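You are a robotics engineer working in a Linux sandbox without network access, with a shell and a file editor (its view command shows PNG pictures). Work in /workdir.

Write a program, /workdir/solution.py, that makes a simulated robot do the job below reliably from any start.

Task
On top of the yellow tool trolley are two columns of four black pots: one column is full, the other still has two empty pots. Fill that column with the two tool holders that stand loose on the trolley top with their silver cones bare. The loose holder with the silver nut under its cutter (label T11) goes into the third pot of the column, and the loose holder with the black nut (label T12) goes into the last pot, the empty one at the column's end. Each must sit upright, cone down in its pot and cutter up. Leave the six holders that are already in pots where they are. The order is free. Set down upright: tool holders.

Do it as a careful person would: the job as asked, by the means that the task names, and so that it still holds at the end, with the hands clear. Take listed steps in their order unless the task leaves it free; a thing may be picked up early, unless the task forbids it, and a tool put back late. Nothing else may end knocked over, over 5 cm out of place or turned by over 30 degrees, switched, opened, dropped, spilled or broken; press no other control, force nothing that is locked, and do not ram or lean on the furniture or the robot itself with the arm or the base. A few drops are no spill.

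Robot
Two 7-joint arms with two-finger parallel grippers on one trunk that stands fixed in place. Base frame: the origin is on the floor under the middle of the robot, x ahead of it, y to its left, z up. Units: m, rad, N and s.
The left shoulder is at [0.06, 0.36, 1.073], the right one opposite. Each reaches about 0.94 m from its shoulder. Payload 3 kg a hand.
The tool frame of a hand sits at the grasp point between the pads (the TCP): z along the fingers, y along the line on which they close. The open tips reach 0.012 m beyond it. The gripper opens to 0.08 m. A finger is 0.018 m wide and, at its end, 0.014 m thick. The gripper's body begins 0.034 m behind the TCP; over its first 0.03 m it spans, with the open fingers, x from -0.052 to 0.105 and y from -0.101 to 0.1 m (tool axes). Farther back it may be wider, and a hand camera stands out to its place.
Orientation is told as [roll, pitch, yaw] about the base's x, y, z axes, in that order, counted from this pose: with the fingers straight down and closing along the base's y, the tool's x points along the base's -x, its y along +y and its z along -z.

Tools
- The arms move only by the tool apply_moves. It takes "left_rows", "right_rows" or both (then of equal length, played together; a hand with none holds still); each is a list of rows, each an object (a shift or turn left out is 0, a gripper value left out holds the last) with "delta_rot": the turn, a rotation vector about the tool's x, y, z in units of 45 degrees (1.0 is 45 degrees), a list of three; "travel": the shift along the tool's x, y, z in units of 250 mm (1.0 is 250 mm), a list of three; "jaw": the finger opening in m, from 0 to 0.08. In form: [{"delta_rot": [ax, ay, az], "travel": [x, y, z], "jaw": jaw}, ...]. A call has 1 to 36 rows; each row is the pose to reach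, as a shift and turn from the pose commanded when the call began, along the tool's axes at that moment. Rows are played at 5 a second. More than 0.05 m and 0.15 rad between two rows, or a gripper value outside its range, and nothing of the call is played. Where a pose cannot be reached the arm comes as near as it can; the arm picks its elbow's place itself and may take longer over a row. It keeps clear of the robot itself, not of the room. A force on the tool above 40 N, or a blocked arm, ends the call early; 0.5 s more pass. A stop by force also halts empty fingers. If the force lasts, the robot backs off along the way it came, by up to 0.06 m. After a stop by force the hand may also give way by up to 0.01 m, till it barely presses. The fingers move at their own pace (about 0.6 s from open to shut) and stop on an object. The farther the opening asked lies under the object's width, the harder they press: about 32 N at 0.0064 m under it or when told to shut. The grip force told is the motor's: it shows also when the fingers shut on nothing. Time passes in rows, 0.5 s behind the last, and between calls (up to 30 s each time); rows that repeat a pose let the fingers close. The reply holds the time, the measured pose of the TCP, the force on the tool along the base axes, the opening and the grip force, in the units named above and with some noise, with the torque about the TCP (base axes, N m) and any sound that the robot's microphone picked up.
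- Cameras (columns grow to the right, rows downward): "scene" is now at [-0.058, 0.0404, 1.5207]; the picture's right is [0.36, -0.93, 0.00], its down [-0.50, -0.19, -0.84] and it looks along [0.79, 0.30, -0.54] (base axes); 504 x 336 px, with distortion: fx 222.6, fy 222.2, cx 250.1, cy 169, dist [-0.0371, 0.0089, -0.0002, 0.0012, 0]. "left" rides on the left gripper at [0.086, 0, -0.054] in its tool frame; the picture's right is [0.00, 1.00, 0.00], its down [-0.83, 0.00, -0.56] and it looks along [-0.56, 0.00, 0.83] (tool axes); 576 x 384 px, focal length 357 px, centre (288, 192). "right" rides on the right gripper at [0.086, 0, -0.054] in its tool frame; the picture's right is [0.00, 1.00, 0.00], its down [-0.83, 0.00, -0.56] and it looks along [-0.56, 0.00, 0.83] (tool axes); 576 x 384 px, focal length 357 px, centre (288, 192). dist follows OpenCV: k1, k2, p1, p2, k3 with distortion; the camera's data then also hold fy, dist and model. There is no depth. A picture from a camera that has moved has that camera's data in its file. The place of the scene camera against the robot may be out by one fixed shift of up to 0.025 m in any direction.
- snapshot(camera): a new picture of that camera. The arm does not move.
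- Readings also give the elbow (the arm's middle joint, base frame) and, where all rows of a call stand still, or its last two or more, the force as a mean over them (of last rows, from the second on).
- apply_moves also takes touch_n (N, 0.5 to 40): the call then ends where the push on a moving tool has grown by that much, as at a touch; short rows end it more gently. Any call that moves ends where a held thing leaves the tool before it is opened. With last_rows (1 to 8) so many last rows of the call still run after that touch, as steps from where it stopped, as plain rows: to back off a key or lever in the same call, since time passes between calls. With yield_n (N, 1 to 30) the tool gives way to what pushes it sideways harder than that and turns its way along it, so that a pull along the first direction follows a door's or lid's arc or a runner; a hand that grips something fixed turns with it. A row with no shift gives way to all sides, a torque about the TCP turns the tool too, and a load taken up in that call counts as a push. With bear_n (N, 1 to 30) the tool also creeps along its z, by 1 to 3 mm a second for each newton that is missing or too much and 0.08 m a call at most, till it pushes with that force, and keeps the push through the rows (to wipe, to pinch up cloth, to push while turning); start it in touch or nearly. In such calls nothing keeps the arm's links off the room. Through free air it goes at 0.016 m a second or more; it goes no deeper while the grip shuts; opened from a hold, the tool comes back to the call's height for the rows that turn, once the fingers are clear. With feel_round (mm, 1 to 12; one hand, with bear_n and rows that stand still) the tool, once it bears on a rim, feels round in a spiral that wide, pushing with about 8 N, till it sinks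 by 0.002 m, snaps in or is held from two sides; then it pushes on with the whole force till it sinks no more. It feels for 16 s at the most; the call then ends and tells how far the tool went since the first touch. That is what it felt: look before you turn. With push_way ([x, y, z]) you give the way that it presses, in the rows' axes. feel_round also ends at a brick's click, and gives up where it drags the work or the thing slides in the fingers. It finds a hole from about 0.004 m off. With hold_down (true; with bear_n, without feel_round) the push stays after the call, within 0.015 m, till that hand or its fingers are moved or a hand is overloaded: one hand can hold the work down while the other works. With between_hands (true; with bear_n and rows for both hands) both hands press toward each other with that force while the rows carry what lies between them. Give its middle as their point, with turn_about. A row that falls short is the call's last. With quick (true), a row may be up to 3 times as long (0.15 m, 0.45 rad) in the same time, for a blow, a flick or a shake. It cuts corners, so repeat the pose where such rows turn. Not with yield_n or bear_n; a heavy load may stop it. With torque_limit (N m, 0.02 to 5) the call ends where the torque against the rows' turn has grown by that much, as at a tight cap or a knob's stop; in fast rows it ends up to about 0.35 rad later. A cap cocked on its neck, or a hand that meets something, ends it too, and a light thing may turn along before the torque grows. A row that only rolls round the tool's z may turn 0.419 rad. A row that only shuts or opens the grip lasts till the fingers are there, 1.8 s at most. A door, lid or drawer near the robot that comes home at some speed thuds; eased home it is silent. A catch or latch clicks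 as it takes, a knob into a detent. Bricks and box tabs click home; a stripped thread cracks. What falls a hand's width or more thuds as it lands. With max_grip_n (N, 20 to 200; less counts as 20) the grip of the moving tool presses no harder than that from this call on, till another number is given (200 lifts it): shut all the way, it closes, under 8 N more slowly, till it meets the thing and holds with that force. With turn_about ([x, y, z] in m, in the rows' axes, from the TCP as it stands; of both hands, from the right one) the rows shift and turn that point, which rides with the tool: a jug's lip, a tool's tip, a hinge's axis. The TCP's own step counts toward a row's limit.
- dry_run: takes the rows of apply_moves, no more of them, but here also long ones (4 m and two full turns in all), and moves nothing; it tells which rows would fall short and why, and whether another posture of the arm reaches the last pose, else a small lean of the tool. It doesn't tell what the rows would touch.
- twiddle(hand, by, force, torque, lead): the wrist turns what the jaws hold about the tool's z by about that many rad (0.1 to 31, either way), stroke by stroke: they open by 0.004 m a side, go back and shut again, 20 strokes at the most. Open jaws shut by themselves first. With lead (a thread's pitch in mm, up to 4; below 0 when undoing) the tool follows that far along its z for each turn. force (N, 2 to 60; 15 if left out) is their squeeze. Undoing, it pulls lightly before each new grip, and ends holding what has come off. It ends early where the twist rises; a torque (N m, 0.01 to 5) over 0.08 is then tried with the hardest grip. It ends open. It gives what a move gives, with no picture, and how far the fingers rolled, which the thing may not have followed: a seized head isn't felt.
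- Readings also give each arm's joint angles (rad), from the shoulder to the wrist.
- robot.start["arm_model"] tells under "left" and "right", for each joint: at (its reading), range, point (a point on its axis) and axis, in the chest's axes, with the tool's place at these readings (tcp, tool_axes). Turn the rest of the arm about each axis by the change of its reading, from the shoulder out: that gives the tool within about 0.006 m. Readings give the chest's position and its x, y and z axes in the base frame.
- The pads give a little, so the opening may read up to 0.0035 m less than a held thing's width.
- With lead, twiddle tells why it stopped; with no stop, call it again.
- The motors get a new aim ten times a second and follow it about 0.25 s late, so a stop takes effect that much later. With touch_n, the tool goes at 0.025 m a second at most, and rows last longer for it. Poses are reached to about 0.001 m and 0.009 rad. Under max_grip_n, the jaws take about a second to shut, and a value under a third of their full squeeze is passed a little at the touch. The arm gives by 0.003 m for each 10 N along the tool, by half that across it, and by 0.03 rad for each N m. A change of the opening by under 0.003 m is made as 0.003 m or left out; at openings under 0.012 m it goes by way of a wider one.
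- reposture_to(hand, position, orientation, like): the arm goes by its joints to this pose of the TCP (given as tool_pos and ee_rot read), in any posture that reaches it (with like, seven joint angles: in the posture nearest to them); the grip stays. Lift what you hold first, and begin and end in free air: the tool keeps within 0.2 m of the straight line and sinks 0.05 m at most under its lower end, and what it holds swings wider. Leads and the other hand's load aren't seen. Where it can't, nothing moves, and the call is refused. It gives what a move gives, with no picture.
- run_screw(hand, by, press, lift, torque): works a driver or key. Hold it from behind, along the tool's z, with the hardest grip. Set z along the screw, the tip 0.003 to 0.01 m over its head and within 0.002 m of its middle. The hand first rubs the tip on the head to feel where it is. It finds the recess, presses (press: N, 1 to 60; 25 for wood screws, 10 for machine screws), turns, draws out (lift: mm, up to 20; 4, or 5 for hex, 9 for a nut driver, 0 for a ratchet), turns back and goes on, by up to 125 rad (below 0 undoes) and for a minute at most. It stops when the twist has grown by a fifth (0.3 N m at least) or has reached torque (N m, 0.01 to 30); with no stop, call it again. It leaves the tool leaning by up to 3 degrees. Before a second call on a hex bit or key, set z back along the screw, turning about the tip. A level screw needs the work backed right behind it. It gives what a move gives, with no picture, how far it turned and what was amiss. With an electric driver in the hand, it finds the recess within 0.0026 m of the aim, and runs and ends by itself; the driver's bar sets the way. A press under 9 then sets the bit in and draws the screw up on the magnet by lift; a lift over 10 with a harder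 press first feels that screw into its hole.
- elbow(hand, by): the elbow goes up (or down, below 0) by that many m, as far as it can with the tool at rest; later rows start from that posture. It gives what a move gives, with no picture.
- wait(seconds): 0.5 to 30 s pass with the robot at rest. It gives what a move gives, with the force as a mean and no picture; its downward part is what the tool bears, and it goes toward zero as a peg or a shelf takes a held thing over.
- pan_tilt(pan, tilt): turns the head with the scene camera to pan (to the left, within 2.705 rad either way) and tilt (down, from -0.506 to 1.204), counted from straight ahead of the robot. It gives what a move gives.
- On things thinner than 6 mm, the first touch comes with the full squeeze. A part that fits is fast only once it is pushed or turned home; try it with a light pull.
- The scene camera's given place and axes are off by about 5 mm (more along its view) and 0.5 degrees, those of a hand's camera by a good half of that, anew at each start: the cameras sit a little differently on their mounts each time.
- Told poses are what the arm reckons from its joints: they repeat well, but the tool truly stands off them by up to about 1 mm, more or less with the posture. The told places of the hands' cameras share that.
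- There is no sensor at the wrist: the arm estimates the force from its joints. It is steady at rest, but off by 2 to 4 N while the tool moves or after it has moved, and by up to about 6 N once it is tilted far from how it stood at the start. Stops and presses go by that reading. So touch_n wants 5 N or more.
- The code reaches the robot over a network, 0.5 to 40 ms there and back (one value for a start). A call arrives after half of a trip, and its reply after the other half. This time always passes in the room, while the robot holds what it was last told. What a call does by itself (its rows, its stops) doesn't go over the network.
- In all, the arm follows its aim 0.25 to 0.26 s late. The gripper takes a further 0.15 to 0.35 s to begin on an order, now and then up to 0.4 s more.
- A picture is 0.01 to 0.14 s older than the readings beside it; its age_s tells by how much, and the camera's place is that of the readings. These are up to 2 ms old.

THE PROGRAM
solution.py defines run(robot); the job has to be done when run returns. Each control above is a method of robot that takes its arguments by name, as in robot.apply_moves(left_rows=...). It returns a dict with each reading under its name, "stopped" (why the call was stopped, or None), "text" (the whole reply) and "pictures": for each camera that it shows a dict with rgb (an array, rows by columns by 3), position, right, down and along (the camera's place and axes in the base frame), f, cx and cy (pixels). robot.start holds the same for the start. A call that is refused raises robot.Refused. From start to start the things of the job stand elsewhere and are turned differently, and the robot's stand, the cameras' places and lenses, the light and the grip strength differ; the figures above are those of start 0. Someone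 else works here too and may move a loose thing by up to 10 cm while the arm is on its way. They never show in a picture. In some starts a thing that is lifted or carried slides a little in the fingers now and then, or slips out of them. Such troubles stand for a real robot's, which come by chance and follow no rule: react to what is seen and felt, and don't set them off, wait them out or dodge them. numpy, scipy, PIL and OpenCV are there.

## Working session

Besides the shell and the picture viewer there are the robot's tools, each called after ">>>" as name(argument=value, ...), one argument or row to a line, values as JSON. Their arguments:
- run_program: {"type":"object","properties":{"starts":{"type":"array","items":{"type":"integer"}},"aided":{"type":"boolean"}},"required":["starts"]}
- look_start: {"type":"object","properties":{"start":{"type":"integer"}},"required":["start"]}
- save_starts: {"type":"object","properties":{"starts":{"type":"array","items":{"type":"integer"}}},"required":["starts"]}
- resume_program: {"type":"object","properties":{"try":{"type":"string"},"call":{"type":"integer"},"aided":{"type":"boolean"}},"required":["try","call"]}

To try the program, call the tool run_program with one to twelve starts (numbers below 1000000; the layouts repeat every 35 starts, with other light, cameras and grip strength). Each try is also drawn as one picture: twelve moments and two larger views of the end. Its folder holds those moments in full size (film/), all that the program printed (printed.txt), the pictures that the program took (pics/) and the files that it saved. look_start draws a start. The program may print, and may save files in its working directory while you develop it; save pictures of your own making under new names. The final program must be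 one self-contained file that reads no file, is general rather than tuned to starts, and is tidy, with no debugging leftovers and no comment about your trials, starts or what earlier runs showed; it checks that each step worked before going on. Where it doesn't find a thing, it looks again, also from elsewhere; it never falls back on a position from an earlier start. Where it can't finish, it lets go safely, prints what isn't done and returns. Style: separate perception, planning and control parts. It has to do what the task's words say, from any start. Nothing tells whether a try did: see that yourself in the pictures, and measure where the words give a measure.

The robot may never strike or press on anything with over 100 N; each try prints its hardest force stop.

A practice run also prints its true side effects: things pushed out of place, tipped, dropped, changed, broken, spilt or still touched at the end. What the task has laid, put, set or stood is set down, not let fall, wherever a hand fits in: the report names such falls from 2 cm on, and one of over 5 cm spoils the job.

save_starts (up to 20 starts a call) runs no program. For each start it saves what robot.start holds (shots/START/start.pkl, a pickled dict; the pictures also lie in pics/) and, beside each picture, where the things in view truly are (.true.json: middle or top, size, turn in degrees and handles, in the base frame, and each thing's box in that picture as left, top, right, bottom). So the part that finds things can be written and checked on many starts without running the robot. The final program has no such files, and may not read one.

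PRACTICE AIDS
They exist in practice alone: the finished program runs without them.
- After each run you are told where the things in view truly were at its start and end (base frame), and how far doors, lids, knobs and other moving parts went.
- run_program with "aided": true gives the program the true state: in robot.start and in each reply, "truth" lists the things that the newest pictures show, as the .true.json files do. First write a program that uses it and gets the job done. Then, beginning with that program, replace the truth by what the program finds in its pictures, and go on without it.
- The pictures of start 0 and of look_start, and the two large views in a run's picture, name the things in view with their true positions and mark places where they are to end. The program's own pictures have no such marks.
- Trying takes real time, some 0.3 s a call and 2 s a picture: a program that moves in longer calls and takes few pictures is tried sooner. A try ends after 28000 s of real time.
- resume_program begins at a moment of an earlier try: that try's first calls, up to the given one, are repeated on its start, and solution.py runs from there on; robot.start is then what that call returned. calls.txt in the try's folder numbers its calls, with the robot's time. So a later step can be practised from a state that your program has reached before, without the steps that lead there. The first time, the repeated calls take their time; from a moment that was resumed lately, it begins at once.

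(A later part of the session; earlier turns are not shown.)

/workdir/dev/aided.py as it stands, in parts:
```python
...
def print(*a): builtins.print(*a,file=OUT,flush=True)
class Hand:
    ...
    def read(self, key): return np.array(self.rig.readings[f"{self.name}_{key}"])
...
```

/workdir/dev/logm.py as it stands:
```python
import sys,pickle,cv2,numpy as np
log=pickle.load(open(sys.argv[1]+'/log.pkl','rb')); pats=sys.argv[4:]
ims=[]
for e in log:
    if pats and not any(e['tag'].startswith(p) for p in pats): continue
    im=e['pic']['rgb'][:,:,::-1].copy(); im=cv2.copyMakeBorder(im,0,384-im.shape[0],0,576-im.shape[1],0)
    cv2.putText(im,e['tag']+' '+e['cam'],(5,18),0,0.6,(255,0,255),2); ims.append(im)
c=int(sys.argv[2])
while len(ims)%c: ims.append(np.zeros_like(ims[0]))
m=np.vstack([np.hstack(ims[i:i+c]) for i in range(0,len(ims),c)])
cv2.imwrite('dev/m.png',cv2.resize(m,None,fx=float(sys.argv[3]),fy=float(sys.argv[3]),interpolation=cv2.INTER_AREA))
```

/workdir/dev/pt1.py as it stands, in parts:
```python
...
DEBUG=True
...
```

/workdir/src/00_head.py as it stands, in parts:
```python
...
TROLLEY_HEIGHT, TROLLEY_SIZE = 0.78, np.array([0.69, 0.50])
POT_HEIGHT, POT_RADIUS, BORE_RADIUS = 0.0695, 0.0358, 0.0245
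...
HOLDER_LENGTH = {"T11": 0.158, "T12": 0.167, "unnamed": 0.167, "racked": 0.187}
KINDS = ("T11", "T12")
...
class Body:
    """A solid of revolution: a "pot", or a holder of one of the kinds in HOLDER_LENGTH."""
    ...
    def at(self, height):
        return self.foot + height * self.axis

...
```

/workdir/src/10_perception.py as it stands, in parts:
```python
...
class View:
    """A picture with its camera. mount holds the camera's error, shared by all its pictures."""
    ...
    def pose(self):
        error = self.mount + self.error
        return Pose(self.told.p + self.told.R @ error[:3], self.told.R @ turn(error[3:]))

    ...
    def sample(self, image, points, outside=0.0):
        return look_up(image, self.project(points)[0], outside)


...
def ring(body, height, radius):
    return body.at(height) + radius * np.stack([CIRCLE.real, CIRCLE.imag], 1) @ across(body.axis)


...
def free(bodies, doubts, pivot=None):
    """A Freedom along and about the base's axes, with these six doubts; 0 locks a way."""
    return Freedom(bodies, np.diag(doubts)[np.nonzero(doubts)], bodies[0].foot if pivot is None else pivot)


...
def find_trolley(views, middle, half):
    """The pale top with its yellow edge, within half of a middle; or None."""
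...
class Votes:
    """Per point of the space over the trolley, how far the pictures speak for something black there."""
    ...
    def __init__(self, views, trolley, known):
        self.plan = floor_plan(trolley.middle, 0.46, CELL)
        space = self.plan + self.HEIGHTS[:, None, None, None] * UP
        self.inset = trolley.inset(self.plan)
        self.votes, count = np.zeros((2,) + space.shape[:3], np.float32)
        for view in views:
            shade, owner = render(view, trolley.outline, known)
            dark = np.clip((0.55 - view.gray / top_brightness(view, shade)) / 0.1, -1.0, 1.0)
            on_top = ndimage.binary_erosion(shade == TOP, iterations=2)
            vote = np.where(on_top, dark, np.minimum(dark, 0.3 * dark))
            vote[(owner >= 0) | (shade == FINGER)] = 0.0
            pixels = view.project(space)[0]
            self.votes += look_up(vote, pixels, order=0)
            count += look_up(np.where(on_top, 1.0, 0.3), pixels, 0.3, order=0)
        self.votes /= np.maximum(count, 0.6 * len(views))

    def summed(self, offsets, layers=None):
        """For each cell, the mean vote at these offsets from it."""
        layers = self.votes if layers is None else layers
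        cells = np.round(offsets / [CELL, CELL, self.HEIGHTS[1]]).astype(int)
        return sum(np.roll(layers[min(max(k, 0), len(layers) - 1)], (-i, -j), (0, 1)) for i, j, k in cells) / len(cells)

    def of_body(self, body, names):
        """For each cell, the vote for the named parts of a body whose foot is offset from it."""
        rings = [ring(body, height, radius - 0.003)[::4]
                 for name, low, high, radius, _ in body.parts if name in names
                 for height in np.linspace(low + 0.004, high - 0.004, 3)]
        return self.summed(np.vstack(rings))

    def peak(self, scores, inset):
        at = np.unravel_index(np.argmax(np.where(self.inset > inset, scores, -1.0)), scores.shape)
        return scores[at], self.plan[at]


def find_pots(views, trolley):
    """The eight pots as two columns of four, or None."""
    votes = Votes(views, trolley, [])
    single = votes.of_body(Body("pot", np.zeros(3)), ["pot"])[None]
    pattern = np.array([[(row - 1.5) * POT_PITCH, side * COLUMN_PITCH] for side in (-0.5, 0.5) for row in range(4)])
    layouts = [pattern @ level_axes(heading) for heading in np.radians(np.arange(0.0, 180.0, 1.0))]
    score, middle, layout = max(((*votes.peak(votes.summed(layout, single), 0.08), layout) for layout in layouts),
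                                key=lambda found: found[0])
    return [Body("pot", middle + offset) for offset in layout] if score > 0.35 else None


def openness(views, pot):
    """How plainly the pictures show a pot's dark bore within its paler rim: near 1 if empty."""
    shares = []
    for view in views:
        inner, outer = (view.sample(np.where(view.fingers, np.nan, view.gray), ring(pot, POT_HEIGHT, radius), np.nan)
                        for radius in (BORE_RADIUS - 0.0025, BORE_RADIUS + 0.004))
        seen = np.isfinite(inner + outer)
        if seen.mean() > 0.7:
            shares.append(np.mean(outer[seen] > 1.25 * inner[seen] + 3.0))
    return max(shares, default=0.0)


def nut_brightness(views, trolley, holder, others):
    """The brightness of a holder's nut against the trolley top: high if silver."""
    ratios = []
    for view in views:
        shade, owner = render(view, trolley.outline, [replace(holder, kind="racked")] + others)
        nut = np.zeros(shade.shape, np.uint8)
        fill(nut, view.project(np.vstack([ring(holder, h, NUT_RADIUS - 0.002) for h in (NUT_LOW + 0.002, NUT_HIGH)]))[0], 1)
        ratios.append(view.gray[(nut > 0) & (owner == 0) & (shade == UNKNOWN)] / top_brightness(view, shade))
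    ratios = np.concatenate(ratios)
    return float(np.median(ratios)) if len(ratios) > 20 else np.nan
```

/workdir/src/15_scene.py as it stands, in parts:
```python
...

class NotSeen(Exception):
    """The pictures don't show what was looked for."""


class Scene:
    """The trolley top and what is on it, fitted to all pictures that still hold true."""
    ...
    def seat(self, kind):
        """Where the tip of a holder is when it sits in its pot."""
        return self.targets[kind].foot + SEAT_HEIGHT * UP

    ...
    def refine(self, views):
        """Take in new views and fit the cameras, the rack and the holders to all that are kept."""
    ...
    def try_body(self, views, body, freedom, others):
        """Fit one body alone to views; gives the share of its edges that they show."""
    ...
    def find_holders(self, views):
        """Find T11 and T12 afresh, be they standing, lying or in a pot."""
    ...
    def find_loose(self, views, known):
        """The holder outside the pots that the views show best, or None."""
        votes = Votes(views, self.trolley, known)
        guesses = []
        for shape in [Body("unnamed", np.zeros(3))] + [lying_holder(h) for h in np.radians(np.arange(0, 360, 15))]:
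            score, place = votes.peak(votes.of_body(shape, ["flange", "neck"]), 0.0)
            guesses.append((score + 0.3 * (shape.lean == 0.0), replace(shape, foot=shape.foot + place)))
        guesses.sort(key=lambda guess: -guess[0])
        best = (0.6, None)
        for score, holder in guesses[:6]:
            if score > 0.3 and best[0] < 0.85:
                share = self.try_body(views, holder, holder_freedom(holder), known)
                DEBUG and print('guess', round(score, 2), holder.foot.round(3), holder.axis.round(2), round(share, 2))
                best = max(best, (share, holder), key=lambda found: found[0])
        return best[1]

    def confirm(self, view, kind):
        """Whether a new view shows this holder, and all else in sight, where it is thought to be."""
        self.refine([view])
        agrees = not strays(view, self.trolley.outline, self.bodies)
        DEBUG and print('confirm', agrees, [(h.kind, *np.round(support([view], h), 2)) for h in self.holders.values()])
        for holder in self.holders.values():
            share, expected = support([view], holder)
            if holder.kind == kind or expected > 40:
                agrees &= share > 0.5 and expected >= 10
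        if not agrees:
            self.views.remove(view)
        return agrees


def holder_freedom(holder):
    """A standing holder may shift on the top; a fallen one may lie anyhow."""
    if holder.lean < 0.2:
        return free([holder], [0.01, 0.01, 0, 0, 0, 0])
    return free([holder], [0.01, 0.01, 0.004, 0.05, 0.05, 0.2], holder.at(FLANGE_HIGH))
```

```bash
cd /workdir && export OMP_NUM_THREADS=1 && python3 - <<'E'
p='src/10_perception.py'; s=open(p).read()
s=s.replace("vote = np.where(on_top, dark, np.minimum(dark, 0.3 * dark))","vote = np.where(on_top, dark, np.minimum(0.3 * dark, 0.1 * dark))")
old=s[s.index("    def peak(self"):s.index("def find_pots")]
new='''    def peaks(self, scores, inset, count):
        """The best few (score, place) that lie this far inside the top's edge."""
        scores = np.where(self.inset > inset, scores, -1.0)
        tops = np.argwhere((scores == ndimage.maximum_filter(scores, 9)) & (scores > 0.0))
        return sorted(((scores[i, j], self.plan[i, j]) for i, j in tops), key=lambda peak: -peak[0])[:count]


'''
s=s.replace(old,new)
s=s.replace('''    score, middle, layout = max(((*votes.peak(votes.summed(layout, single), 0.08), layout) for layout in layouts),
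                                key=lambda found: found[0])
''','''    found = [(*peak, layout) for layout in layouts for peak in votes.peaks(votes.summed(layout, single), 0.08, 1)]
    score, middle, layout = max(found, key=lambda peak: peak[0], default=(0.0, None, None))
''')
open(p,'w').write(s)
p='src/15_scene.py'; s=open(p).read()
old=s[s.index("        votes = Votes(views, self.trolley, known)"):s.index("    def confirm(")]
new='''        best = (0.6, None)
        for holder in guess_holders(Votes(views, self.trolley, known)):
            share = self.try_body(views, holder, holder_freedom(holder), known)
            DEBUG and print('   ->', holder.foot.round(3), holder.axis.round(2), round(share, 2))
            best = max(best, (share, holder), key=lambda found: found[0])
            if share > 0.85:
                break
        return best[1]

'''
s=s.replace(old,new)
s=s.replace('''class NotSeen(''','''def guess_holders(votes):
    """Holders that would explain the votes, standing ones first."""
    standing = Body("unnamed", np.zeros(3))
    for score, place in votes.peaks(votes.of_body(standing, ["flange"]), 0.0, 4):
        DEBUG and print('stand', round(score, 2), end='')
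        yield replace(standing, foot=place)
    lying = [(score, replace(shape, foot=shape.foot + place))
             for shape in map(lying_holder, np.radians(np.arange(0, 360, 15)))
             for score, place in votes.peaks(votes.of_body(shape, ["flange", "neck"]), 0.0, 2)]
    for score, holder in sorted(lying, key=lambda guess: -guess[0])[:16]:
        DEBUG and print('lying', round(score, 2), end='')
        yield holder


class NotSeen(''')
open(p,'w').write(s)
E
python3 dev/pt1.py 0 1 2 4 6 8 13 16 | grep -v "^confirm True" | cut -c1-200
```

```text
stand 0.85   -> [0.743 0.012 0.781] [0. 0. 1.] 0.98
stand 0.56   -> [0.898 0.235 0.781] [0. 0. 1.] 1.0
nut [0.743 0.012 0.781] 0.38941386342048645
nut [0.898 0.235 0.781] 0.6046572923660278
0 t 2.6 1.5 pots [array([0.3, 0.6, 2.1]), array([0.6, 0.8, 2.1])] holders [array([-0. ,  0.3]), array([0.5, 1. ])]
0 close T11 True 0.1 pots [array([0.1, 0.6, 1.2]), array([0.3, 0.8, 1.2])] holders [array([-0.3,  0.5]), array([0.4, 1.1])]
0 pre T11 True 0.1 pots [array([0.6, 0.4, 0. ]), array([0.6, 0.9, 0. ])] holders [array([ 0.1, -0.2]), array([0.1, 1. ])]
0 at T11 True 0.1 pots [array([0.6, 0.4, 0.1]), array([0.6, 0.8, 0.1])] holders [array([ 0.1, -0.1]), array([0.2, 1. ])]
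stand 0.92   -> [ 0.534 -0.385  0.78 ] [0. 0. 1.] 0.98
stand 0.53   -> [ 0.764 -0.365  0.78 ] [0. 0. 1.] 0.99
nut [ 0.534 -0.385  0.78 ] 0.29740333557128906
nut [ 0.764 -0.365  0.78 ] 0.9438176155090332
1 t 2.5 1.5 pots [array([0.4, 0. , 0.7]), array([ 0.4, -0.1,  0.7])] holders [array([0.6, 0.2]), array([ 0.6, -0.3])]
1 close T11 True 0.2 pots [array([ 0.5, -0.1,  0.5]), array([ 0.5, -0.3,  0.5])] holders [array([ 0.7, -0. ]), array([ 0.7, -0.5])]
1 pre T11 True 0.2 pots [array([ 0.5, -0.2, -1. ]), array([ 0.5, -0.2, -1. ])] holders [array([ 0.4, -0.3]), array([ 0.4, -0.2])]
1 at T11 True 0.2 pots [array([ 0.4, -0.2, -0.6]), array([ 0.4, -0. , -0.6])] holders [array([ 0.2, -0.3]), array([0.3, 0.1])]
stand 0.86   -> [0.63  0.089 0.776] [0. 0. 1.] 0.98
stand 0.59   -> [0.814 0.258 0.776] [0. 0. 1.] 1.0
nut [0.63  0.089 0.776] 0.34546348452568054
nut [0.814 0.258 0.776] 0.7316209077835083
2 t 2.2 1.4 pots [array([ 0.9,  0.3, -2.7]), array([ 1.1, -0.5, -2.7])] holders [array([0.3, 0.3]), array([1.1, 0.4])]
2 close T11 True 0.1 pots [array([ 0.9,  0.3, -2.6]), array([ 1.2, -0.5, -2.6])] holders [array([0.4, 0.1]), array([1. , 0.4])]
2 pre T11 True 0.1 pots [array([ 0.6,  0.3, -0.2]), array([ 0.8, -0.5, -0.2])] holders [array([-0. ,  0.1]), array([0.7, 0.3])]
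2 at T11 True 0.2 pots [array([ 0.6,  0.3, -0.1]), array([ 0.9, -0.6, -0.1])] holders [array([0.1, 0.2]), array([0.8, 0.3])]
stand 0.9   -> [0.705 0.055 0.776] [0. 0. 1.] 0.99
stand 0.57   -> [0.95  0.175 0.776] [0. 0. 1.] 1.0
nut [0.705 0.055 0.776] 0.3383232355117798
nut [0.95  0.175 0.776] 0.7185530662536621
4 t 2.5 1.7 pots [array([ 0.1,  1.4, -3.3]), array([ 0.5,  1.4, -3.3])] holders [array([0.4, 1.8]), array([0.3, 1.5])]
4 close T11 True 0.1 pots [array([ 0.2,  1.3, -1.1]), array([ 0.6,  1.4, -1.1])] holders [array([0.5, 1.5]), array([0.3, 1.5])]
4 pre T11 True 0.1 pots [array([-0.2,  1.2, -0.4]), array([ 0.1,  1.4, -0.4])] holders [array([-0.1,  1.3]), array([-0.3,  1.5])]
4 at T11 True 0.1 pots [array([ 0.1,  1.3, -0.1]), array([ 0.4,  1.4, -0.1])] holders [array([0.3, 1.3]), array([0. , 1.5])]
stand 0.87   -> [0.608 0.177 0.781] [0. 0. 1.] 0.98
stand 0.54   -> [0.738 0.298 0.781] [0. 0. 1.] 0.99
nut [0.608 0.177 0.781] 0.35920655727386475
nut [0.738 0.298 0.781] 0.8299572467803955
6 t 2.7 1.5 pots [array([1.2, 0.5, 1.8]), array([0.5, 0.6, 1.8])] holders [array([0.3, 1.5]), array([1.1, 1.1])]
6 close T11 True 0.2 pots [array([1.2, 0.5, 1.8]), array([0.5, 0.6, 1.8])] holders [array([0.2, 1.4]), array([1.1, 1.2])]
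6 pre T11 True 0.2 pots [array([1.1, 0.2, 0.6]), array([0.3, 0.5, 0.6])] holders [array([0., 1.]), array([0.8, 1. ])]
6 at T11 True 0.2 pots [array([1.1, 0.3, 0.5]), array([0.2, 0.6, 0.5])] holders [array([0., 1.]), array([0.8, 1.1])]
stand 0.93   -> [ 0.704 -0.056  0.779] [0. 0. 1.] 0.99
stand 0.49   -> [ 0.889 -0.164  0.779] [0. 0. 1.] 0.98
nut [ 0.704 -0.056  0.779] 0.3449965715408325
nut [ 0.889 -0.164  0.779] 0.819050669670105
8 t 2.5 1.7 pots [array([-0.7, -0.2,  0.2]), array([-0.7, -0.1,  0.2])] holders [array([-0.9, -0.3]), array([-0.8, -0.1])]
8 close T11 True 0.2 pots [array([-0.7, -0.2,  0.2]), array([-0.7, -0.1,  0.2])] holders [array([-1. , -0.2]), array([-0.8, -0.1])]
8 pre T11 True 0.2 pots [array([-0.7, -0.2, -0.6]), array([-0.7, -0. , -0.6])] holders [array([-1.1, -0.3]), array([-0.8, -0. ])]
8 at T11 True 0.2 pots [array([-0.6, -0.1, -0.7]), array([-0.6,  0. , -0.7])] holders [array([-1. , -0.3]), array([-0.7,  0. ])]
stand 0.74   -> [0.632 0.252 0.777] [0. 0. 1.] 0.99
stand 0.55   -> [0.803 0.018 0.777] [0. 0. 1.] 0.98
nut [0.632 0.252 0.777] 0.3129422664642334
nut [0.803 0.018 0.777] 0.6141934394836426
13 t 2.6 1.6 pots [array([ 0.6, -1.2, -1.7]), array([ 0.5, -1.6, -1.7])] holders [array([ 0.9, -1.8]), array([ 0.5, -2.7])]
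13 close T11 True 0.1 pots [array([ 0.6, -1. , -1.8]), array([ 0.8, -1.3, -1.8])] holders [array([ 0.4, -1.5]), array([ 0.7, -1.8])]
13 pre T11 True 0.2 pots [array([-1.1, -1. ,  0.4]), array([-0.8, -1.1,  0.4])] holders [array([-1.6, -1.3]), array([-1. , -1.4])]
13 at T11 True 0.2 pots [array([-1.2, -1. ,  0.2]), array([-0.8, -1.1,  0.2])] holders [array([-1.7, -1.3]), array([-1. , -1.4])]
stand 0.87   -> [0.721 0.024 0.78 ] [0. 0. 1.] 0.98
stand 0.74   -> [0.938 0.16  0.78 ] [0. 0. 1.] 0.98
nut [0.721 0.024 0.78 ] 0.4071924388408661
nut [0.938 0.16  0.78 ] 0.7067474126815796
16 t 2.3 1.5 pots [array([-0.2, -0.7,  0.8]), array([-0.1, -0.3,  0.8])] holders [array([ 0.3, -0.5]), array([0.3, 0.3])]
16 close T11 True 0.2 pots [array([-0.4, -0.6, -0.1]), array([-0.2, -0.3, -0.1])] holders [array([ 0.2, -0.4]), array([0.2, 0.4])]
16 pre T11 True 0.1 pots [array([-0.3, -0.6, -0.6]), array([-0.2, -0.3, -0.6])] holders [array([ 0.1, -0.5]), array([0.2, 0.4])]
16 at T11 True 0.1 pots [array([-0.3, -0.6, -0.6]), array([-0.1, -0.4, -0.6])] holders [array([ 0.2, -0.3]), array([0.4, 0.3])]
```

```bash
cd /workdir && export OMP_NUM_THREADS=1 && sed -i 's/    return float(np.median(ratios)) if len(ratios) > 20 else np.nan/    DEBUG and len(ratios) and print(np.percentile(ratios,[10,25,50,75,90]).round(2),len(ratios),end=" ")\n&/' src/10_perception.py && cat > dev/pt2.py <<'E'
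import sys,pickle,time,glob; sys.path.insert(0,'dev')
from study import layout,Z
DEBUG=True
exec(''.join(open(f'src/{n}.py').read() for n in ['00_head','10_perception','15_scene']))
np.set_printoptions(linewidth=200,suppress=True,legacy='1.25')
def mk(e,mounts): return View(e['pic'],mounts[e['cam']],None if e['cam']=='scene' else e['readings'][e['cam']+'_gripper_width'])
for s in map(int,sys.argv[1:]):
    log=pickle.load(open(f'runs/006_start{s}/log.pkl','rb')); pots,loose,full,u,v=layout(s)
    mounts={c:np.zeros(6) for c in ('scene','left','right')}
    tr=find_trolley([mk(log[0],mounts)],np.array([0.8,0,TROLLEY_HEIGHT]),0.9)
    vs=[mk(e,mounts) for e in log if e['tag']=='survey']
    sc=Scene(vs,tr); sc.find_holders(vs)
    L=[e for e in log if e['tag'].startswith('lost ')]
    for k in range(0,len(L),2):
        print('--- lost',s,k); sc.find_holders([mk(e,mounts) for e in L[k:k+2]])
        print({k:(h.at(HOLDER_LENGTH[k]/2).round(4),h.axis.round(3),h.seated) for k,h in sc.holders.items()})
        print([(t['centre'],t['tilt'],t['yaw']) for t in L[k+1]['truth'] if 'centre' in t and t['foot_top_z'][0]<0.782])
E
python3 dev/pt2.py 0 1 2 4 6 8 13 16 | grep -v "^confirm True" | cut -c1-250; python3 dev/logm.py runs/006_start1 3 1 lost
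```

```text
stand 0.85   -> [0.743 0.012 0.781] [0. 0. 1.] 0.98
stand 0.56   -> [0.898 0.235 0.781] [0. 0. 1.] 1.0
[0.2  0.28 0.39 0.44 0.49] 5941 nut [0.743 0.012 0.781] 0.38941386342048645
[0.42 0.46 0.6  0.79 1.19] 3797 nut [0.898 0.235 0.781] 0.6046572923660278
--- lost 0 0
[0.08 0.1  0.3  0.62 0.7 ] 1182 nut [0.774 0.251 0.786] 0.296764075756073
[0.15 0.19 0.33 0.45 0.54] 1385 nut [0.697 0.174 0.786] 0.33049100637435913
{}Traceback (most recent call last):
  File "/workdir/dev/pt2.py", line 17, in <module>
    print([(t['centre'],t['tilt'],t['yaw']) for t in L[k+1]['truth'] if 'centre' in t and t['foot_top_z'][0]<0.782])
                                                     ~^^^^^
IndexError: list index out of range
```

View /workdir/dev/m.png

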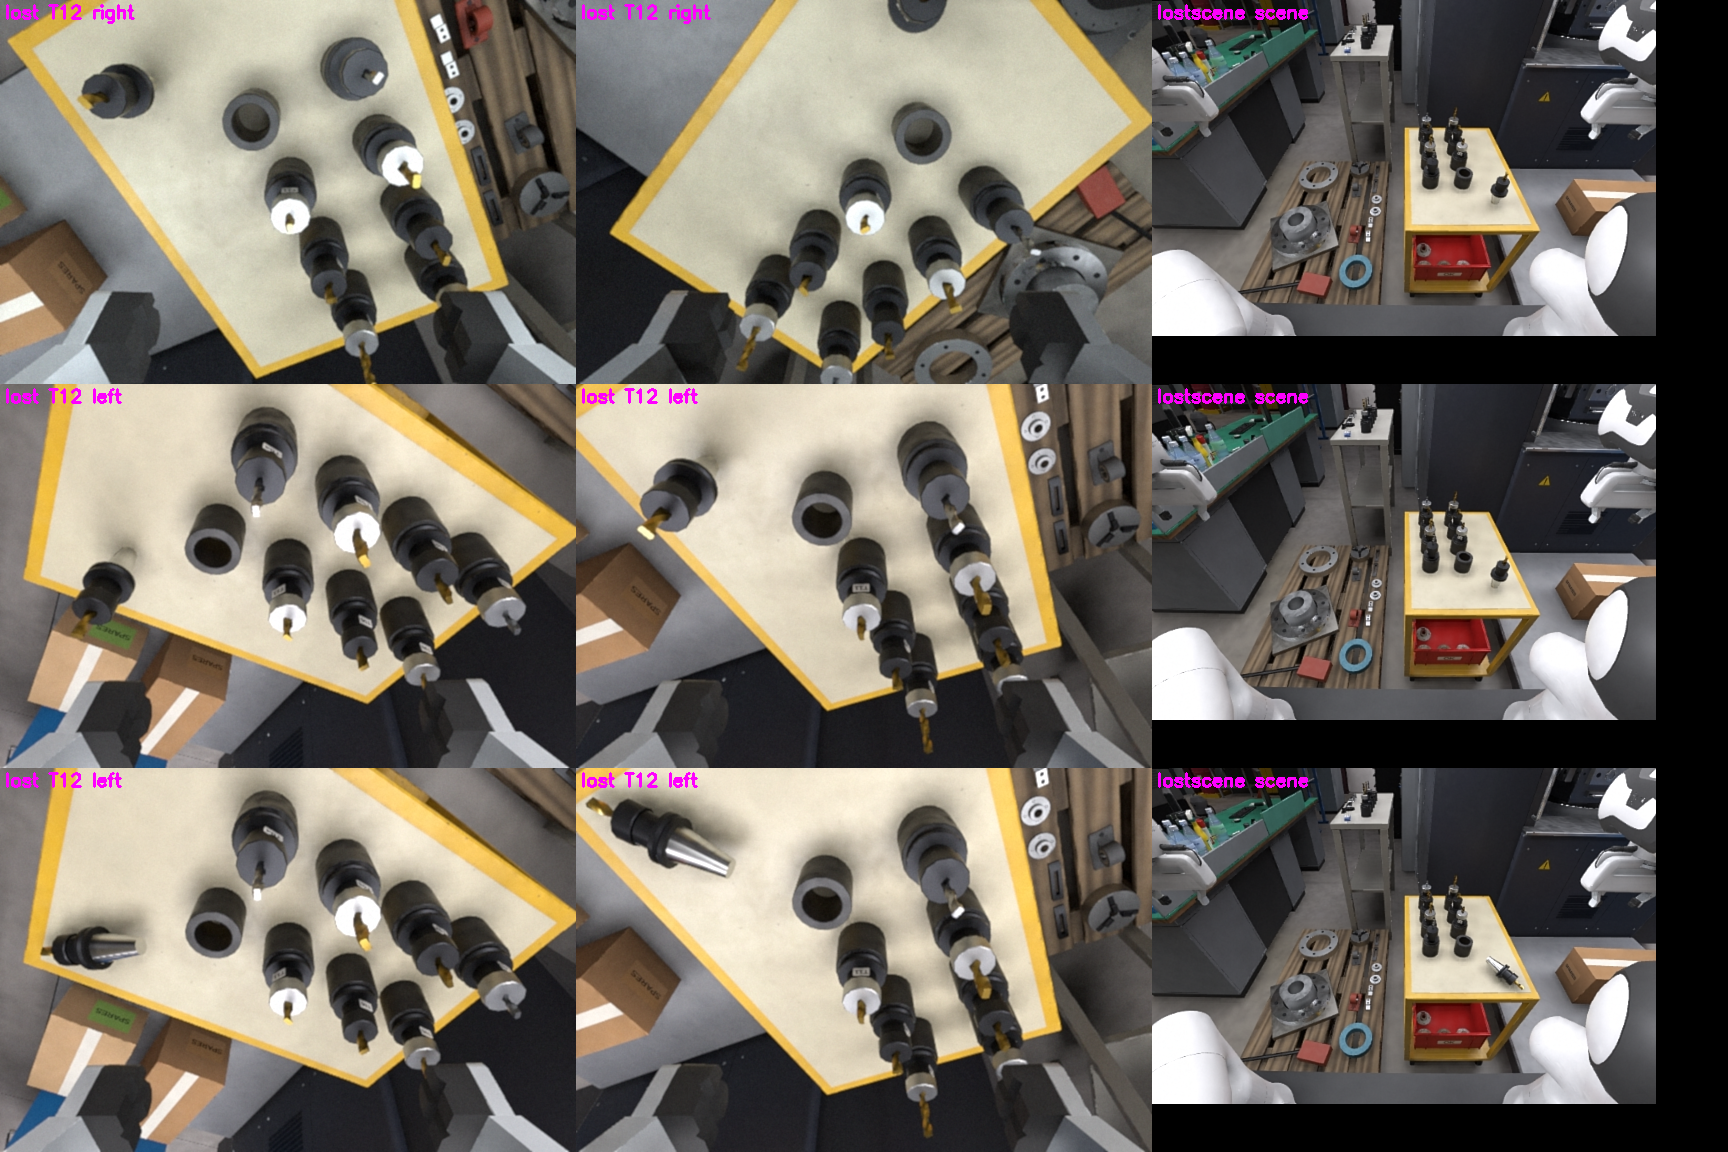

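```bash
cd /workdir && export OMP_NUM_THREADS=1 && sed -i 's/L\[k+1\]\[/L[k][/' dev/pt2.py && python3 dev/pt2.py 1 2 4 6 8 13 16 | grep -v "^confirm True" | cut -c1-250; python3 dev/logm.py runs/006_start0 2 1 lost
```

```text
stand 0.92   -> [ 0.534 -0.385  0.78 ] [0. 0. 1.] 0.98
stand 0.53   -> [ 0.764 -0.365  0.78 ] [0. 0. 1.] 0.99
[0.18 0.23 0.3  0.35 0.45] 5398 nut [ 0.534 -0.385  0.78 ] 0.29740333557128906
[0.46 0.64 0.94 1.19 1.25] 4112 nut [ 0.764 -0.365  0.78 ] 0.9438176155090332
--- lost 1 0
stand 0.88   -> [ 0.533 -0.385  0.779] [0. 0. 1.] 0.97
[0.53 0.96 1.18 1.19 1.21] 2372 nut [ 0.744 -0.27   0.784] 1.1765166521072388
[0.22 0.28 0.31 0.33 0.37] 2452 nut [ 0.533 -0.385  0.779] 0.3058386445045471
{'T11': (array([ 0.7436, -0.2704,  0.8633]), array([0., 0., 1.]), True), 'T12': (array([ 0.5326, -0.3848,  0.8628]), array([0., 0., 1.]), False)}
[([0.531, -0.384, 0.863], 0, 78.0)]
--- lost 1 2
stand 0.99   -> [ 0.532 -0.384  0.779] [0. 0. 1.] 1.0
[0.45 0.52 0.8  1.   1.13] 2182 nut [ 0.743 -0.27   0.784] 0.7978341579437256
[0.17 0.2  0.27 0.44 0.46] 3114 nut [ 0.532 -0.384  0.779] 0.27013346552848816
{'T11': (array([ 0.7432, -0.2701,  0.8629]), array([0., 0., 1.]), True), 'T12': (array([ 0.5324, -0.3843,  0.8624]), array([0., 0., 1.]), False)}
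[([0.532, -0.384, 0.863], 0, 74.0)]
--- lost 1 4
stand 0.69   -> [ 0.493 -0.375  0.779] [0. 0. 1.] 0.36
stand 0.2   -> [ 1.025 -0.443  0.779] [0. 0. 1.] 0.36
stand 0.17   -> [ 0.893 -0.525  0.779] [0. 0. 1.] 0.0
stand 0.17   -> [ 0.893 -0.516  0.779] [0. 0. 1.] 0.0
lying 0.97   -> [ 0.406 -0.384  0.827] [ 0.95 -0.27 -0.14] 0.19
lying 0.96   -> [ 0.467 -0.494  0.823] [ 0.15  0.97 -0.19] 0.45
lying 0.96   -> [ 0.546 -0.358  0.823] [-0.69 -0.69 -0.23] 0.34
lying 0.96   -> [ 0.564 -0.374  0.82 ] [-0.91 -0.39 -0.15] 0.41
lying 0.95   -> [ 0.531 -0.474  0.816] [-0.7   0.71 -0.12] 0.33
lying 0.95   -> [ 0.437 -0.347  0.827] [ 0.54 -0.82 -0.18] 0.22
lying 0.94   -> [ 0.489 -0.497  0.819] [-0.13  0.98 -0.17] 0.25
lying 0.94   -> [ 0.407 -0.378  0.822] [ 0.88 -0.45 -0.14] 0.23
lying 0.94   -> [ 0.42 -0.36  0.82] [ 0.72 -0.68 -0.12] 0.17
lying 0.94   -> [ 0.543 -0.46   0.818] [-0.79  0.6  -0.13] 0.2
lying 0.92   -> [ 0.551 -0.438  0.821] [-0.95  0.27 -0.14] 0.15
lying 0.91   -> [ 0.459 -0.347  0.819] [ 0.26 -0.95 -0.15] 0.21
lying 0.91   -> [ 0.572 -0.395  0.821] [-0.98 -0.09 -0.15] 0.28
lying 0.9   -> [ 0.481 -0.495  0.818] [-0.05  0.99 -0.16] 0.38
lying 0.9   -> [ 0.503 -0.341  0.821] [-0.35 -0.92 -0.17] 0.06
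lying 0.9   -> [ 0.516 -0.486  0.814] [-0.51  0.85 -0.12] 0.39
[0.46 0.53 0.8  0.99 1.12] 2182 nut [ 0.743 -0.27   0.784] 0.8018828630447388
{'T11': (array([ 0.7433, -0.2705,  0.8625]), array([0., 0., 1.]), True)}
[([0.493, -0.406, 0.81], 99, 142.0)]
stand 0.86   -> [0.63  0.089 0.776] [0. 0. 1.] 0.98
stand 0.59   -> [0.814 0.258 0.776] [0. 0. 1.] 1.0
[0.18 0.26 0.35 0.44 0.5 ] 5325 nut [0.63  0.089 0.776] 0.34546348452568054
[0.44 0.55 0.73 0.97 1.09] 3752 nut [0.814 0.258 0.776] 0.7316209077835083
--- lost 2 0
stand 0.89   -> [0.63  0.089 0.776] [0. 0. 1.] 0.95
stand 0.42   -> [0.814 0.261 0.776] [0. 0. 1.] 0.99
[0.19 0.24 0.36 0.44 0.48] 1916 nut [0.63  0.089 0.776] 0.3575030565261841
[0.45 0.57 0.88 1.04 1.1 ] 1937 nut [0.814 0.261 0.776] 0.8784852623939514
{'T12': (array([0.6303, 0.0891, 0.8596]), array([0., 0., 1.]), False), 'T11': (array([0.814 , 0.2608, 0.8551]), array([0., 0., 1.]), False)}
[([0.813, 0.26, 0.858], 0, 32.0), ([0.629, 0.089, 0.863], 0, -156.0)]
--- lost 2 2
stand 0.92   -> [0.63  0.089 0.776] [0. 0. 1.] 1.0
stand 0.55   -> [0.814 0.261 0.776] [0. 0. 1.] 0.98
[0.23 0.32 0.39 0.46 0.48] 1534 nut [0.63  0.089 0.776] 0.38785552978515625
[0.43 0.56 0.84 0.93 0.99] 973 nut [0.814 0.261 0.776] 0.8432407379150391
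{'T12': (array([0.6302, 0.0891, 0.8597]), array([0., 0., 1.]), False), 'T11': (array([0.8137, 0.2615, 0.8552]), array([0., 0., 1.]), False)}
[([0.813, 0.261, 0.858], 0, 26.0), ([0.629, 0.089, 0.863], 0, -156.0)]
stand 0.9   -> [0.705 0.055 0.776] [0. 0. 1.] 0.99
stand 0.57   -> [0.95  0.175 0.776] [0. 0. 1.] 1.0
[0.18 0.23 0.34 0.41 0.5 ] 5905 nut [0.705 0.055 0.776] 0.3383232355117798
[0.48 0.58 0.72 0.88 0.94] 3426 nut [0.95  0.175 0.776] 0.7185530662536621
stand 0.87   -> [0.608 0.177 0.781] [0. 0. 1.] 0.98
stand 0.54   -> [0.738 0.298 0.781] [0. 0. 1.] 0.99
[0.18 0.24 0.36 0.41 0.44] 5981 nut [0.608 0.177 0.781] 0.35920655727386475
[0.41 0.63 0.83 1.08 1.09] 4202 nut [0.738 0.298 0.781] 0.8299572467803955
stand 0.93   -> [ 0.704 -0.056  0.779] [0. 0. 1.] 0.99
stand 0.49   -> [ 0.889 -0.164  0.779] [0. 0. 1.] 0.98
[0.21 0.27 0.34 0.4  0.43] 6981 nut [ 0.704 -0.056  0.779] 0.3449965715408325
[0.46 0.63 0.82 1.   1.01] 4749 nut [ 0.889 -0.164  0.779] 0.819050669670105
stand 0.74   -> [0.632 0.252 0.777] [0. 0. 1.] 0.99
stand 0.55   -> [0.803 0.018 0.777] [0. 0. 1.] 0.98
[0.14 0.19 0.31 0.39 0.43] 5304 nut [0.632 0.252 0.777] 0.3129422664642334
[0.41 0.53 0.61 0.81 1.13] 7126 nut [0.803 0.018 0.777] 0.6141934394836426
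stand 0.87   -> [0.721 0.024 0.78 ] [0. 0. 1.] 0.98
stand 0.74   -> [0.938 0.16  0.78 ] [0. 0. 1.] 0.98
[0.17 0.24 0.41 0.49 0.51] 6201 nut [0.721 0.024 0.78 ] 0.4071924388408661
[0.37 0.52 0.71 0.86 1.07] 3543 nut [0.938 0.16  0.78 ] 0.7067474126815796
--- lost 16 0
stand 0.91   -> [0.721 0.025 0.78 ] [0. 0. 1.] 0.99
stand 0.64   -> [0.94  0.162 0.78 ] [0. 0. 1.] 1.0
[0.15 0.18 0.31 0.46 0.52] 2670 nut [0.721 0.025 0.78 ] 0.30919209122657776
[0.39 0.53 0.84 1.   1.14] 1877 nut [0.94  0.162 0.78 ] 0.8429320454597473
{'T12': (array([0.7212, 0.0246, 0.8632]), array([0., 0., 1.]), False), 'T11': (array([0.9401, 0.1616, 0.8587]), array([0., 0., 1.]), False)}
[([0.94, 0.162, 0.858], 0, 64.0), ([0.721, 0.024, 0.863], 0, -79.0)]
```

View /workdir/dev/m.png

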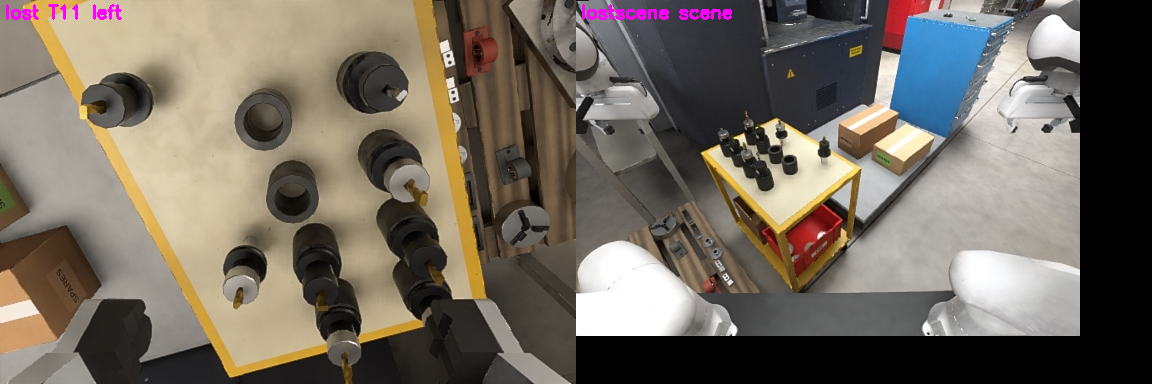

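```bash
cd /workdir && export OMP_NUM_THREADS=1 && python3 - <<'E'
p='src/10_perception.py'; s=open(p).read()
s=s.replace('''    DEBUG and len(ratios) and print(np.percentile(ratios,[10,25,50,75,90]).round(2),len(ratios),end=" ")\n''','')
s=s.replace("return float(np.median(ratios)) if len(ratios) > 20 else np.nan","return float(np.mean(np.percentile(ratios, [10, 30, 50]))) if len(ratios) > 100 else np.nan")
old=s[s.index("def openness("):s.index("def nut_brightness")]
new='''def openness(views, pot):
    """How plainly the pictures show the dark wall of a pot's bore within its grey rim: near 1 if empty."""
    shares = []
    inside, on_rim = (ring(pot, POT_HEIGHT, radius) for radius in (BORE_RADIUS - 0.0025, BORE_RADIUS + 0.004))
    for view in views:
        inner, outer = (view.sample(np.where(view.fingers, np.nan, view.gray), points, np.nan)
                        for points in (inside, on_rim))
        rays = inside - view.pose.p
        on_wall = np.linalg.norm((inside - 0.05 * rays / rays[:, 2:] - pot.foot)[:, :2], axis=1) > BORE_RADIUS
        seen = np.isfinite(inner + outer) & on_wall
        if seen.mean() > 0.3:
            rim = np.median(outer[seen])
            shares.append(np.mean((outer > 1.25 * inner + 3.0)[seen] & (np.abs(outer - rim) < 0.3 * rim)[seen]))
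    return max(shares, default=0.0)


'''
s=s.replace(old,new)
open(p,'w').write(s)
p='src/15_scene.py'; s=open(p).read()
s=s.replace('''             for score, place in votes.peaks(votes.of_body(shape, ["flange", "neck"]), 0.0, 2)]''','''             for score, place in votes.peaks(votes.of_body(shape, ["flange"]) + 0.5 * votes.of_body(shape, ["neck"])
                                             - 0.7 * votes.of_body(shape, ["cone"]), 0.0, 2)]''')
open(p,'w').write(s)
E
cat > dev/pt3.py <<'E'
import sys,pickle,time,glob; sys.path.insert(0,'dev')
from study import layout,Z
DEBUG=False
exec(''.join(open(f'src/{n}.py').read() for n in ['00_head','10_perception','15_scene']))
np.set_printoptions(linewidth=200,suppress=True,legacy='1.25')
def mk(e,mounts): return View(e['pic'],mounts[e['cam']],None if e['cam']=='scene' else e['readings'][e['cam']+'_gripper_width'])
for s in map(int,sys.argv[1:]):
    log=pickle.load(open(f'runs/006_start{s}/log.pkl','rb')); pots,loose,full,u,v=layout(s)
    mounts={c:np.zeros(6) for c in ('scene','left','right')}
    tr=find_trolley([mk(log[0],mounts)],np.array([0.8,0,TROLLEY_HEIGHT]),0.9)
    vs=[mk(e,mounts) for e in log if e['tag']=='survey']
    sc=Scene(vs,tr); sc.holders={}
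    for e in log:
        if e['tag'].split()[0] in('survey','lost','pots','final'):
            w=mk(e,mounts); sc.refine([w]); sc.views.remove(w)
            out=[]
            for k in KINDS:
                filled=any('centre' in t and np.linalg.norm(np.array(t['centre'][:2])-sc.seat(k)[:2])<.01 for t in e['truth'])
                b=[Body(kk,sc.seat(k),seated=True) for kk in KINDS]
                out.append('%s %s open %.2f sup %s'%(k,'FULL ' if filled else 'empty',openness([w],sc.targets[k]),[round(float(sc.try_body([w],x,free([x],[.001,.001,0,0,0,0]),sc.bodies)),2) for x in b]))
            print(s,e['tag'][:6].ljust(6),*out,'racked max %.2f'%max(openness([w],p) for p in sc.pots if p not in sc.targets.values()))
E
python3 dev/pt3.py 0 1 2 4 6 8 13 16;  python3 dev/pt2.py 1 | tail -22
```

```text
0 survey T11 empty open 0.94 sup [0.0, 0.19] T12 empty open 1.00 sup [0.0, 0.1] racked max 0.21
0 survey T11 empty open 1.00 sup [0.14, 0.24] T12 empty open 1.00 sup [0.0, 0.0] racked max 0.31
0 survey T11 empty open 1.00 sup [0.23, 0.04] T12 empty open 1.00 sup [0.2, 0.09] racked max 0.15
0 survey T11 empty open 1.00 sup [0.2, 0.12] T12 empty open 1.00 sup [0.12, 0.18] racked max 0.15
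0 pots T T11 empty open 1.00 sup [0.11, 0.0] T12 empty open 0.90 sup [0.0, 0.0] racked max 0.15
0 lost T T11 empty open 1.00 sup [0.15, 0.24] T12 empty open 1.00 sup [0.0, 0.0] racked max 0.22
0 pots T T11 empty open 1.00 sup [0.09, 0.16] T12 empty open 0.87 sup [0.0, 0.0] racked max 0.17
0 pots T T11 FULL  open 0.12 sup [1.0, 1.0] T12 empty open 1.00 sup [0.07, 0.1] racked max 0.17
0 final  T11 FULL  open 0.15 sup [0.95, 0.85] T12 FULL  open 0.23 sup [0.62, 0.96] racked max 0.06
1 survey T11 empty open 1.00 sup [0.17, 0.23] T12 empty open 1.00 sup [0.14, 0.07] racked max 0.13
1 survey T11 empty open 1.00 sup [0.25, 0.05] T12 empty open 1.00 sup [0.44, 0.12] racked max 0.32
1 survey T11 empty open 1.00 sup [0.2, 0.29] T12 empty open 1.00 sup [0.0, 0.0] racked max 0.46
1 survey T11 empty open 1.00 sup [0.0, 0.2] T12 empty open 1.00 sup [0.0, 0.0] racked max 0.28
1 pots T T11 empty open 1.00 sup [0.06, 0.2] T12 empty open 1.00 sup [0.0, 0.0] racked max 0.24
1 pots T T11 FULL  open 0.26 sup [0.85, 0.46] T12 empty open 1.00 sup [0.0, 0.0] racked max 0.33
1 lost T T11 FULL  open 0.00 sup [0.71, 0.18] T12 empty open 1.00 sup [0.0, 0.0] racked max 0.29
1 lost T T11 FULL  open 0.00 sup [0.0, 0.08] T12 empty open 1.00 sup [0.0, 0.0] racked max 0.32
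1 pots T T11 FULL  open 0.19 sup [0.97, 1.0] T12 empty open 1.00 sup [0.06, 0.08] racked max 0.24
1 lost T T11 FULL  open 0.10 sup [0.77, 0.49] T12 empty open 1.00 sup [0.14, 0.07] racked max 0.19
1 lost T T11 FULL  open 0.26 sup [0.91, 0.45] T12 empty open 1.00 sup [0.46, 0.15] racked max 0.38
1 pots T T11 FULL  open 0.17 sup [1.0, 1.0] T12 empty open 1.00 sup [0.1, 0.09] racked max 0.29
1 lost T T11 FULL  open 0.10 sup [0.83, 0.45] T12 empty open 1.00 sup [0.19, 0.07] racked max 0.17
1 lost T T11 FULL  open 0.23 sup [0.97, 0.45] T12 empty open 1.00 sup [0.5, 0.15] racked max 0.35
2 survey T11 empty open 1.00 sup [0.0, 0.12] T12 empty open 1.00 sup [0.0, 0.1] racked max 0.16
2 survey T11 empty open 1.00 sup [0.15, 0.0] T12 empty open 1.00 sup [0.0, 0.0] racked max 0.43
2 survey T11 empty open 1.00 sup [0.14, 0.04] T12 empty open 1.00 sup [0.0, 0.1] racked max 0.17
2 survey T11 empty open 1.00 sup [0.53, 0.0] T12 empty open 1.00 sup [0.0, 0.12] racked max 0.17
2 pots T T11 empty open 0.97 sup [0.12, 0.3] T12 empty open 1.00 sup [0.0, 0.0] racked max 0.15
2 lost T T11 empty open 1.00 sup [0.14, 0.25] T12 empty open 1.00 sup [0.0, 0.0] racked max 0.37
2 pots T T11 empty open 0.97 sup [0.12, 0.2] T12 empty open 1.00 sup [0.0, 0.0] racked max 0.11
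2 lost T T11 empty open 1.00 sup [0.0, 0.19] T12 empty open 1.00 sup [0.0, 0.13] racked max 0.16
2 lost T T11 empty open 1.00 sup [0.19, 0.0] T12 empty open 1.00 sup [0.0, 0.0] racked max 0.43
2 pots T T11 empty open 0.97 sup [0.12, 0.27] T12 empty open 1.00 sup [0.0, 0.0] racked max 0.13
2 pots T T11 FULL  open 0.21 sup [1.0, 0.75] T12 empty open 1.00 sup [0.12, 0.19] racked max 0.22
2 final  T11 FULL  open 0.11 sup [0.93, 0.85] T12 FULL  open 0.31 sup [0.69, 1.0] racked max 0.27
4 survey T11 empty open 1.00 sup [0.0, 0.16] T12 empty open 1.00 sup [0.0, 0.19] racked max 0.11
4 survey T11 empty open 1.00 sup [0.14, 0.0] T12 empty open 1.00 sup [0.0, 0.0] racked max 0.43
4 survey T11 empty open 1.00 sup [0.16, 0.04] T12 empty open 1.00 sup [0.21, 0.08] racked max 0.19
4 survey T11 empty open 1.00 sup [0.17, 0.09] T12 empty open 1.00 sup [0.15, 0.27] racked max 0.25
4 pots T T11 empty open 1.00 sup [0.09, 0.2] T12 empty open 1.00 sup [0.0, 0.15] racked max 0.09
4 pots T T11 FULL  open 0.04 sup [1.0, 0.73] T12 empty open 1.00 sup [0.03, 0.08] racked max 0.34
4 final  T11 FULL  open 0.10 sup [0.95, 0.76] T12 FULL  open 0.34 sup [0.78, 1.0] racked max 0.10
6 survey T11 empty open 0.97 sup [0.0, 0.37] T12 empty open 1.00 sup [0.0, 0.29] racked max 0.12
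6 survey T11 empty open 1.00 sup [0.0, 0.36] T12 empty open 1.00 sup [0.0, 0.0] racked max 0.31
6 survey T11 empty open 1.00 sup [0.19, 0.3] T12 empty open 1.00 sup [0.0, 0.11] racked max 0.15
6 survey T11 empty open 1.00 sup [0.42, 0.0] T12 empty open 1.00 sup [0.0, 0.08] racked max 0.19
6 pots T T11 empty open 1.00 sup [0.08, 0.09] T12 empty open 1.00 sup [0.0, 0.0] racked max 0.27
6 pots T T11 FULL  open 0.06 sup [1.0, 1.0] T12 empty open 1.00 sup [0.1, 0.12] racked max 0.25
6 final  T11 FULL  open 0.11 sup [0.98, 0.95] T12 FULL  open 0.16 sup [0.79, 0.0] racked max 0.40
8 survey T11 empty open 1.00 sup [0.24, 0.04] T12 empty open 1.00 sup [0.0, 0.07] racked max 0.23
8 survey T11 empty open 1.00 sup [0.14, 0.09] T12 empty open 1.00 sup [0.18, 0.0] racked max 0.23
8 survey T11 empty open 1.00 sup [0.12, 0.14] T12 empty open 1.00 sup [0.18, 0.27] racked max 0.33
8 survey T11 empty open 1.00 sup [0.32, 0.13] T12 empty open 1.00 sup [0.12, 0.13] racked max 0.21
8 pots T T11 empty open 1.00 sup [0.22, 0.0] T12 empty open 1.00 sup [0.09, 0.12] racked max 0.19
8 pots T T11 FULL  open 0.31 sup [0.89, 0.8] T12 empty open 1.00 sup [0.23, 0.15] racked max 0.15
8 final  T11 FULL  open 0.24 sup [1.0, 0.68] T12 FULL  open 0.16 sup [0.52, 1.0] racked max 0.30
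13 survey T11 empty open 1.00 sup [0.14, 0.15] T12 empty open 1.00 sup [0.0, 0.0] racked max 0.23
13 survey T11 empty open 1.00 sup [0.0, 0.14] T12 empty open 1.00 sup [0.3, 0.17] racked max 0.19
13 survey T11 empty open 1.00 sup [0.38, 0.0] T12 empty open 1.00 sup [0.18, 0.06] racked max 0.04
13 survey T11 empty open 1.00 sup [0.19, 0.04] T12 empty open 1.00 sup [0.15, 0.03] racked max 0.06
13 pots T T11 empty open 1.00 sup [0.23, 0.08] T12 empty open 1.00 sup [0.13, 0.11] racked max 0.29
13 pots T T11 FULL  open 0.08 sup [0.91, 0.65] T12 empty open 1.00 sup [0.14, 0.11] racked max 0.26
13 final  T11 FULL  open 0.22 sup [0.97, 0.52] T12 FULL  open 0.06 sup [0.0, 1.0] racked max 0.17
16 survey T11 empty open 1.00 sup [0.0, 0.11] T12 empty open 1.00 sup [0.25, 0.11] racked max 0.26
16 survey T11 empty open 1.00 sup [0.12, 0.24] T12 empty open 1.00 sup [0.0, 0.2] racked max 0.21
16 survey T11 empty open 1.00 sup [0.1, 0.04] T12 empty open 1.00 sup [0.41, 0.13] racked max 0.24
16 survey T11 empty open 1.00 sup [0.15, 0.14] T12 empty open 0.97 sup [0.17, 0.26] racked max 0.26
16 pots T T11 empty open 1.00 sup [0.11, 0.15] T12 empty open 1.00 sup [0.0, 0.0] racked max 0.13
16 lost T T11 empty open 1.00 sup [0.0, 0.13] T12 empty open 1.00 sup [0.0, 0.14] racked max 0.26
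16 lost T T11 empty open 1.00 sup [0.09, 0.2] T12 empty open 1.00 sup [0.0, 0.17] racked max 0.19
stand 0.17   -> [ 0.893 -0.525  0.779] [0. 0. 1.] 0.0
stand 0.17   -> [ 0.893 -0.516  0.779] [0. 0. 1.] 0.0
lying 1.73   -> [ 0.572 -0.394  0.822] [-0.98 -0.09 -0.16] 0.26
lying 1.69   -> [ 0.564 -0.374  0.819] [-0.91 -0.39 -0.15] 0.41
lying 1.68   -> [ 0.555 -0.447  0.825] [-0.84  0.5  -0.22] 0.2
lying 1.64   -> [ 0.435 -0.347  0.826] [ 0.56 -0.81 -0.18] 0.22
lying 1.62   -> [ 0.53  -0.474  0.816] [-0.69  0.72 -0.12] 0.33
lying 1.57   -> [ 0.554 -0.436  0.821] [-0.94  0.32 -0.14] 0.12
lying 1.57   -> [ 0.434 -0.337  0.834] [ 0.61 -0.76 -0.23] 0.1
lying 1.55   -> [ 0.569 -0.422  0.823] [-0.92  0.36 -0.17] 0.14
lying 1.5   -> [ 0.512 -0.482  0.811] [-0.49  0.87 -0.05] 0.48
lying 1.5   -> [ 0.448 -0.338  0.823] [ 0.42 -0.89 -0.16] 0.1
lying 1.5   -> [ 0.488 -0.494  0.815] [-0.14  0.98 -0.11] 0.34
lying 1.49   -> [ 0.418 -0.369  0.827] [ 0.89 -0.4  -0.22] 0.2
lying 1.48   -> [ 0.467 -0.494  0.823] [ 0.15  0.97 -0.18] 0.46
lying 1.47   -> [ 0.407 -0.389  0.819] [ 0.97 -0.24 -0.09] 0.28
lying 1.44   -> [ 0.556 -0.355  0.823] [-0.75 -0.64 -0.18] 0.81
lying 1.43   -> [ 0.48  -0.497  0.816] [-0.05  0.99 -0.15] 0.4
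nut [ 0.743 -0.27   0.784] 0.6105115214983622
nut [ 0.556 -0.355  0.823] 0.1415646771589915
{'T11': (array([ 0.7433, -0.2704,  0.8626]), array([0., 0., 1.]), True), 'T12': (array([ 0.4932, -0.4084,  0.8079]), array([-0.749, -0.642, -0.162]), False)}
[([0.493, -0.406, 0.81], 99, 142.0)]
```

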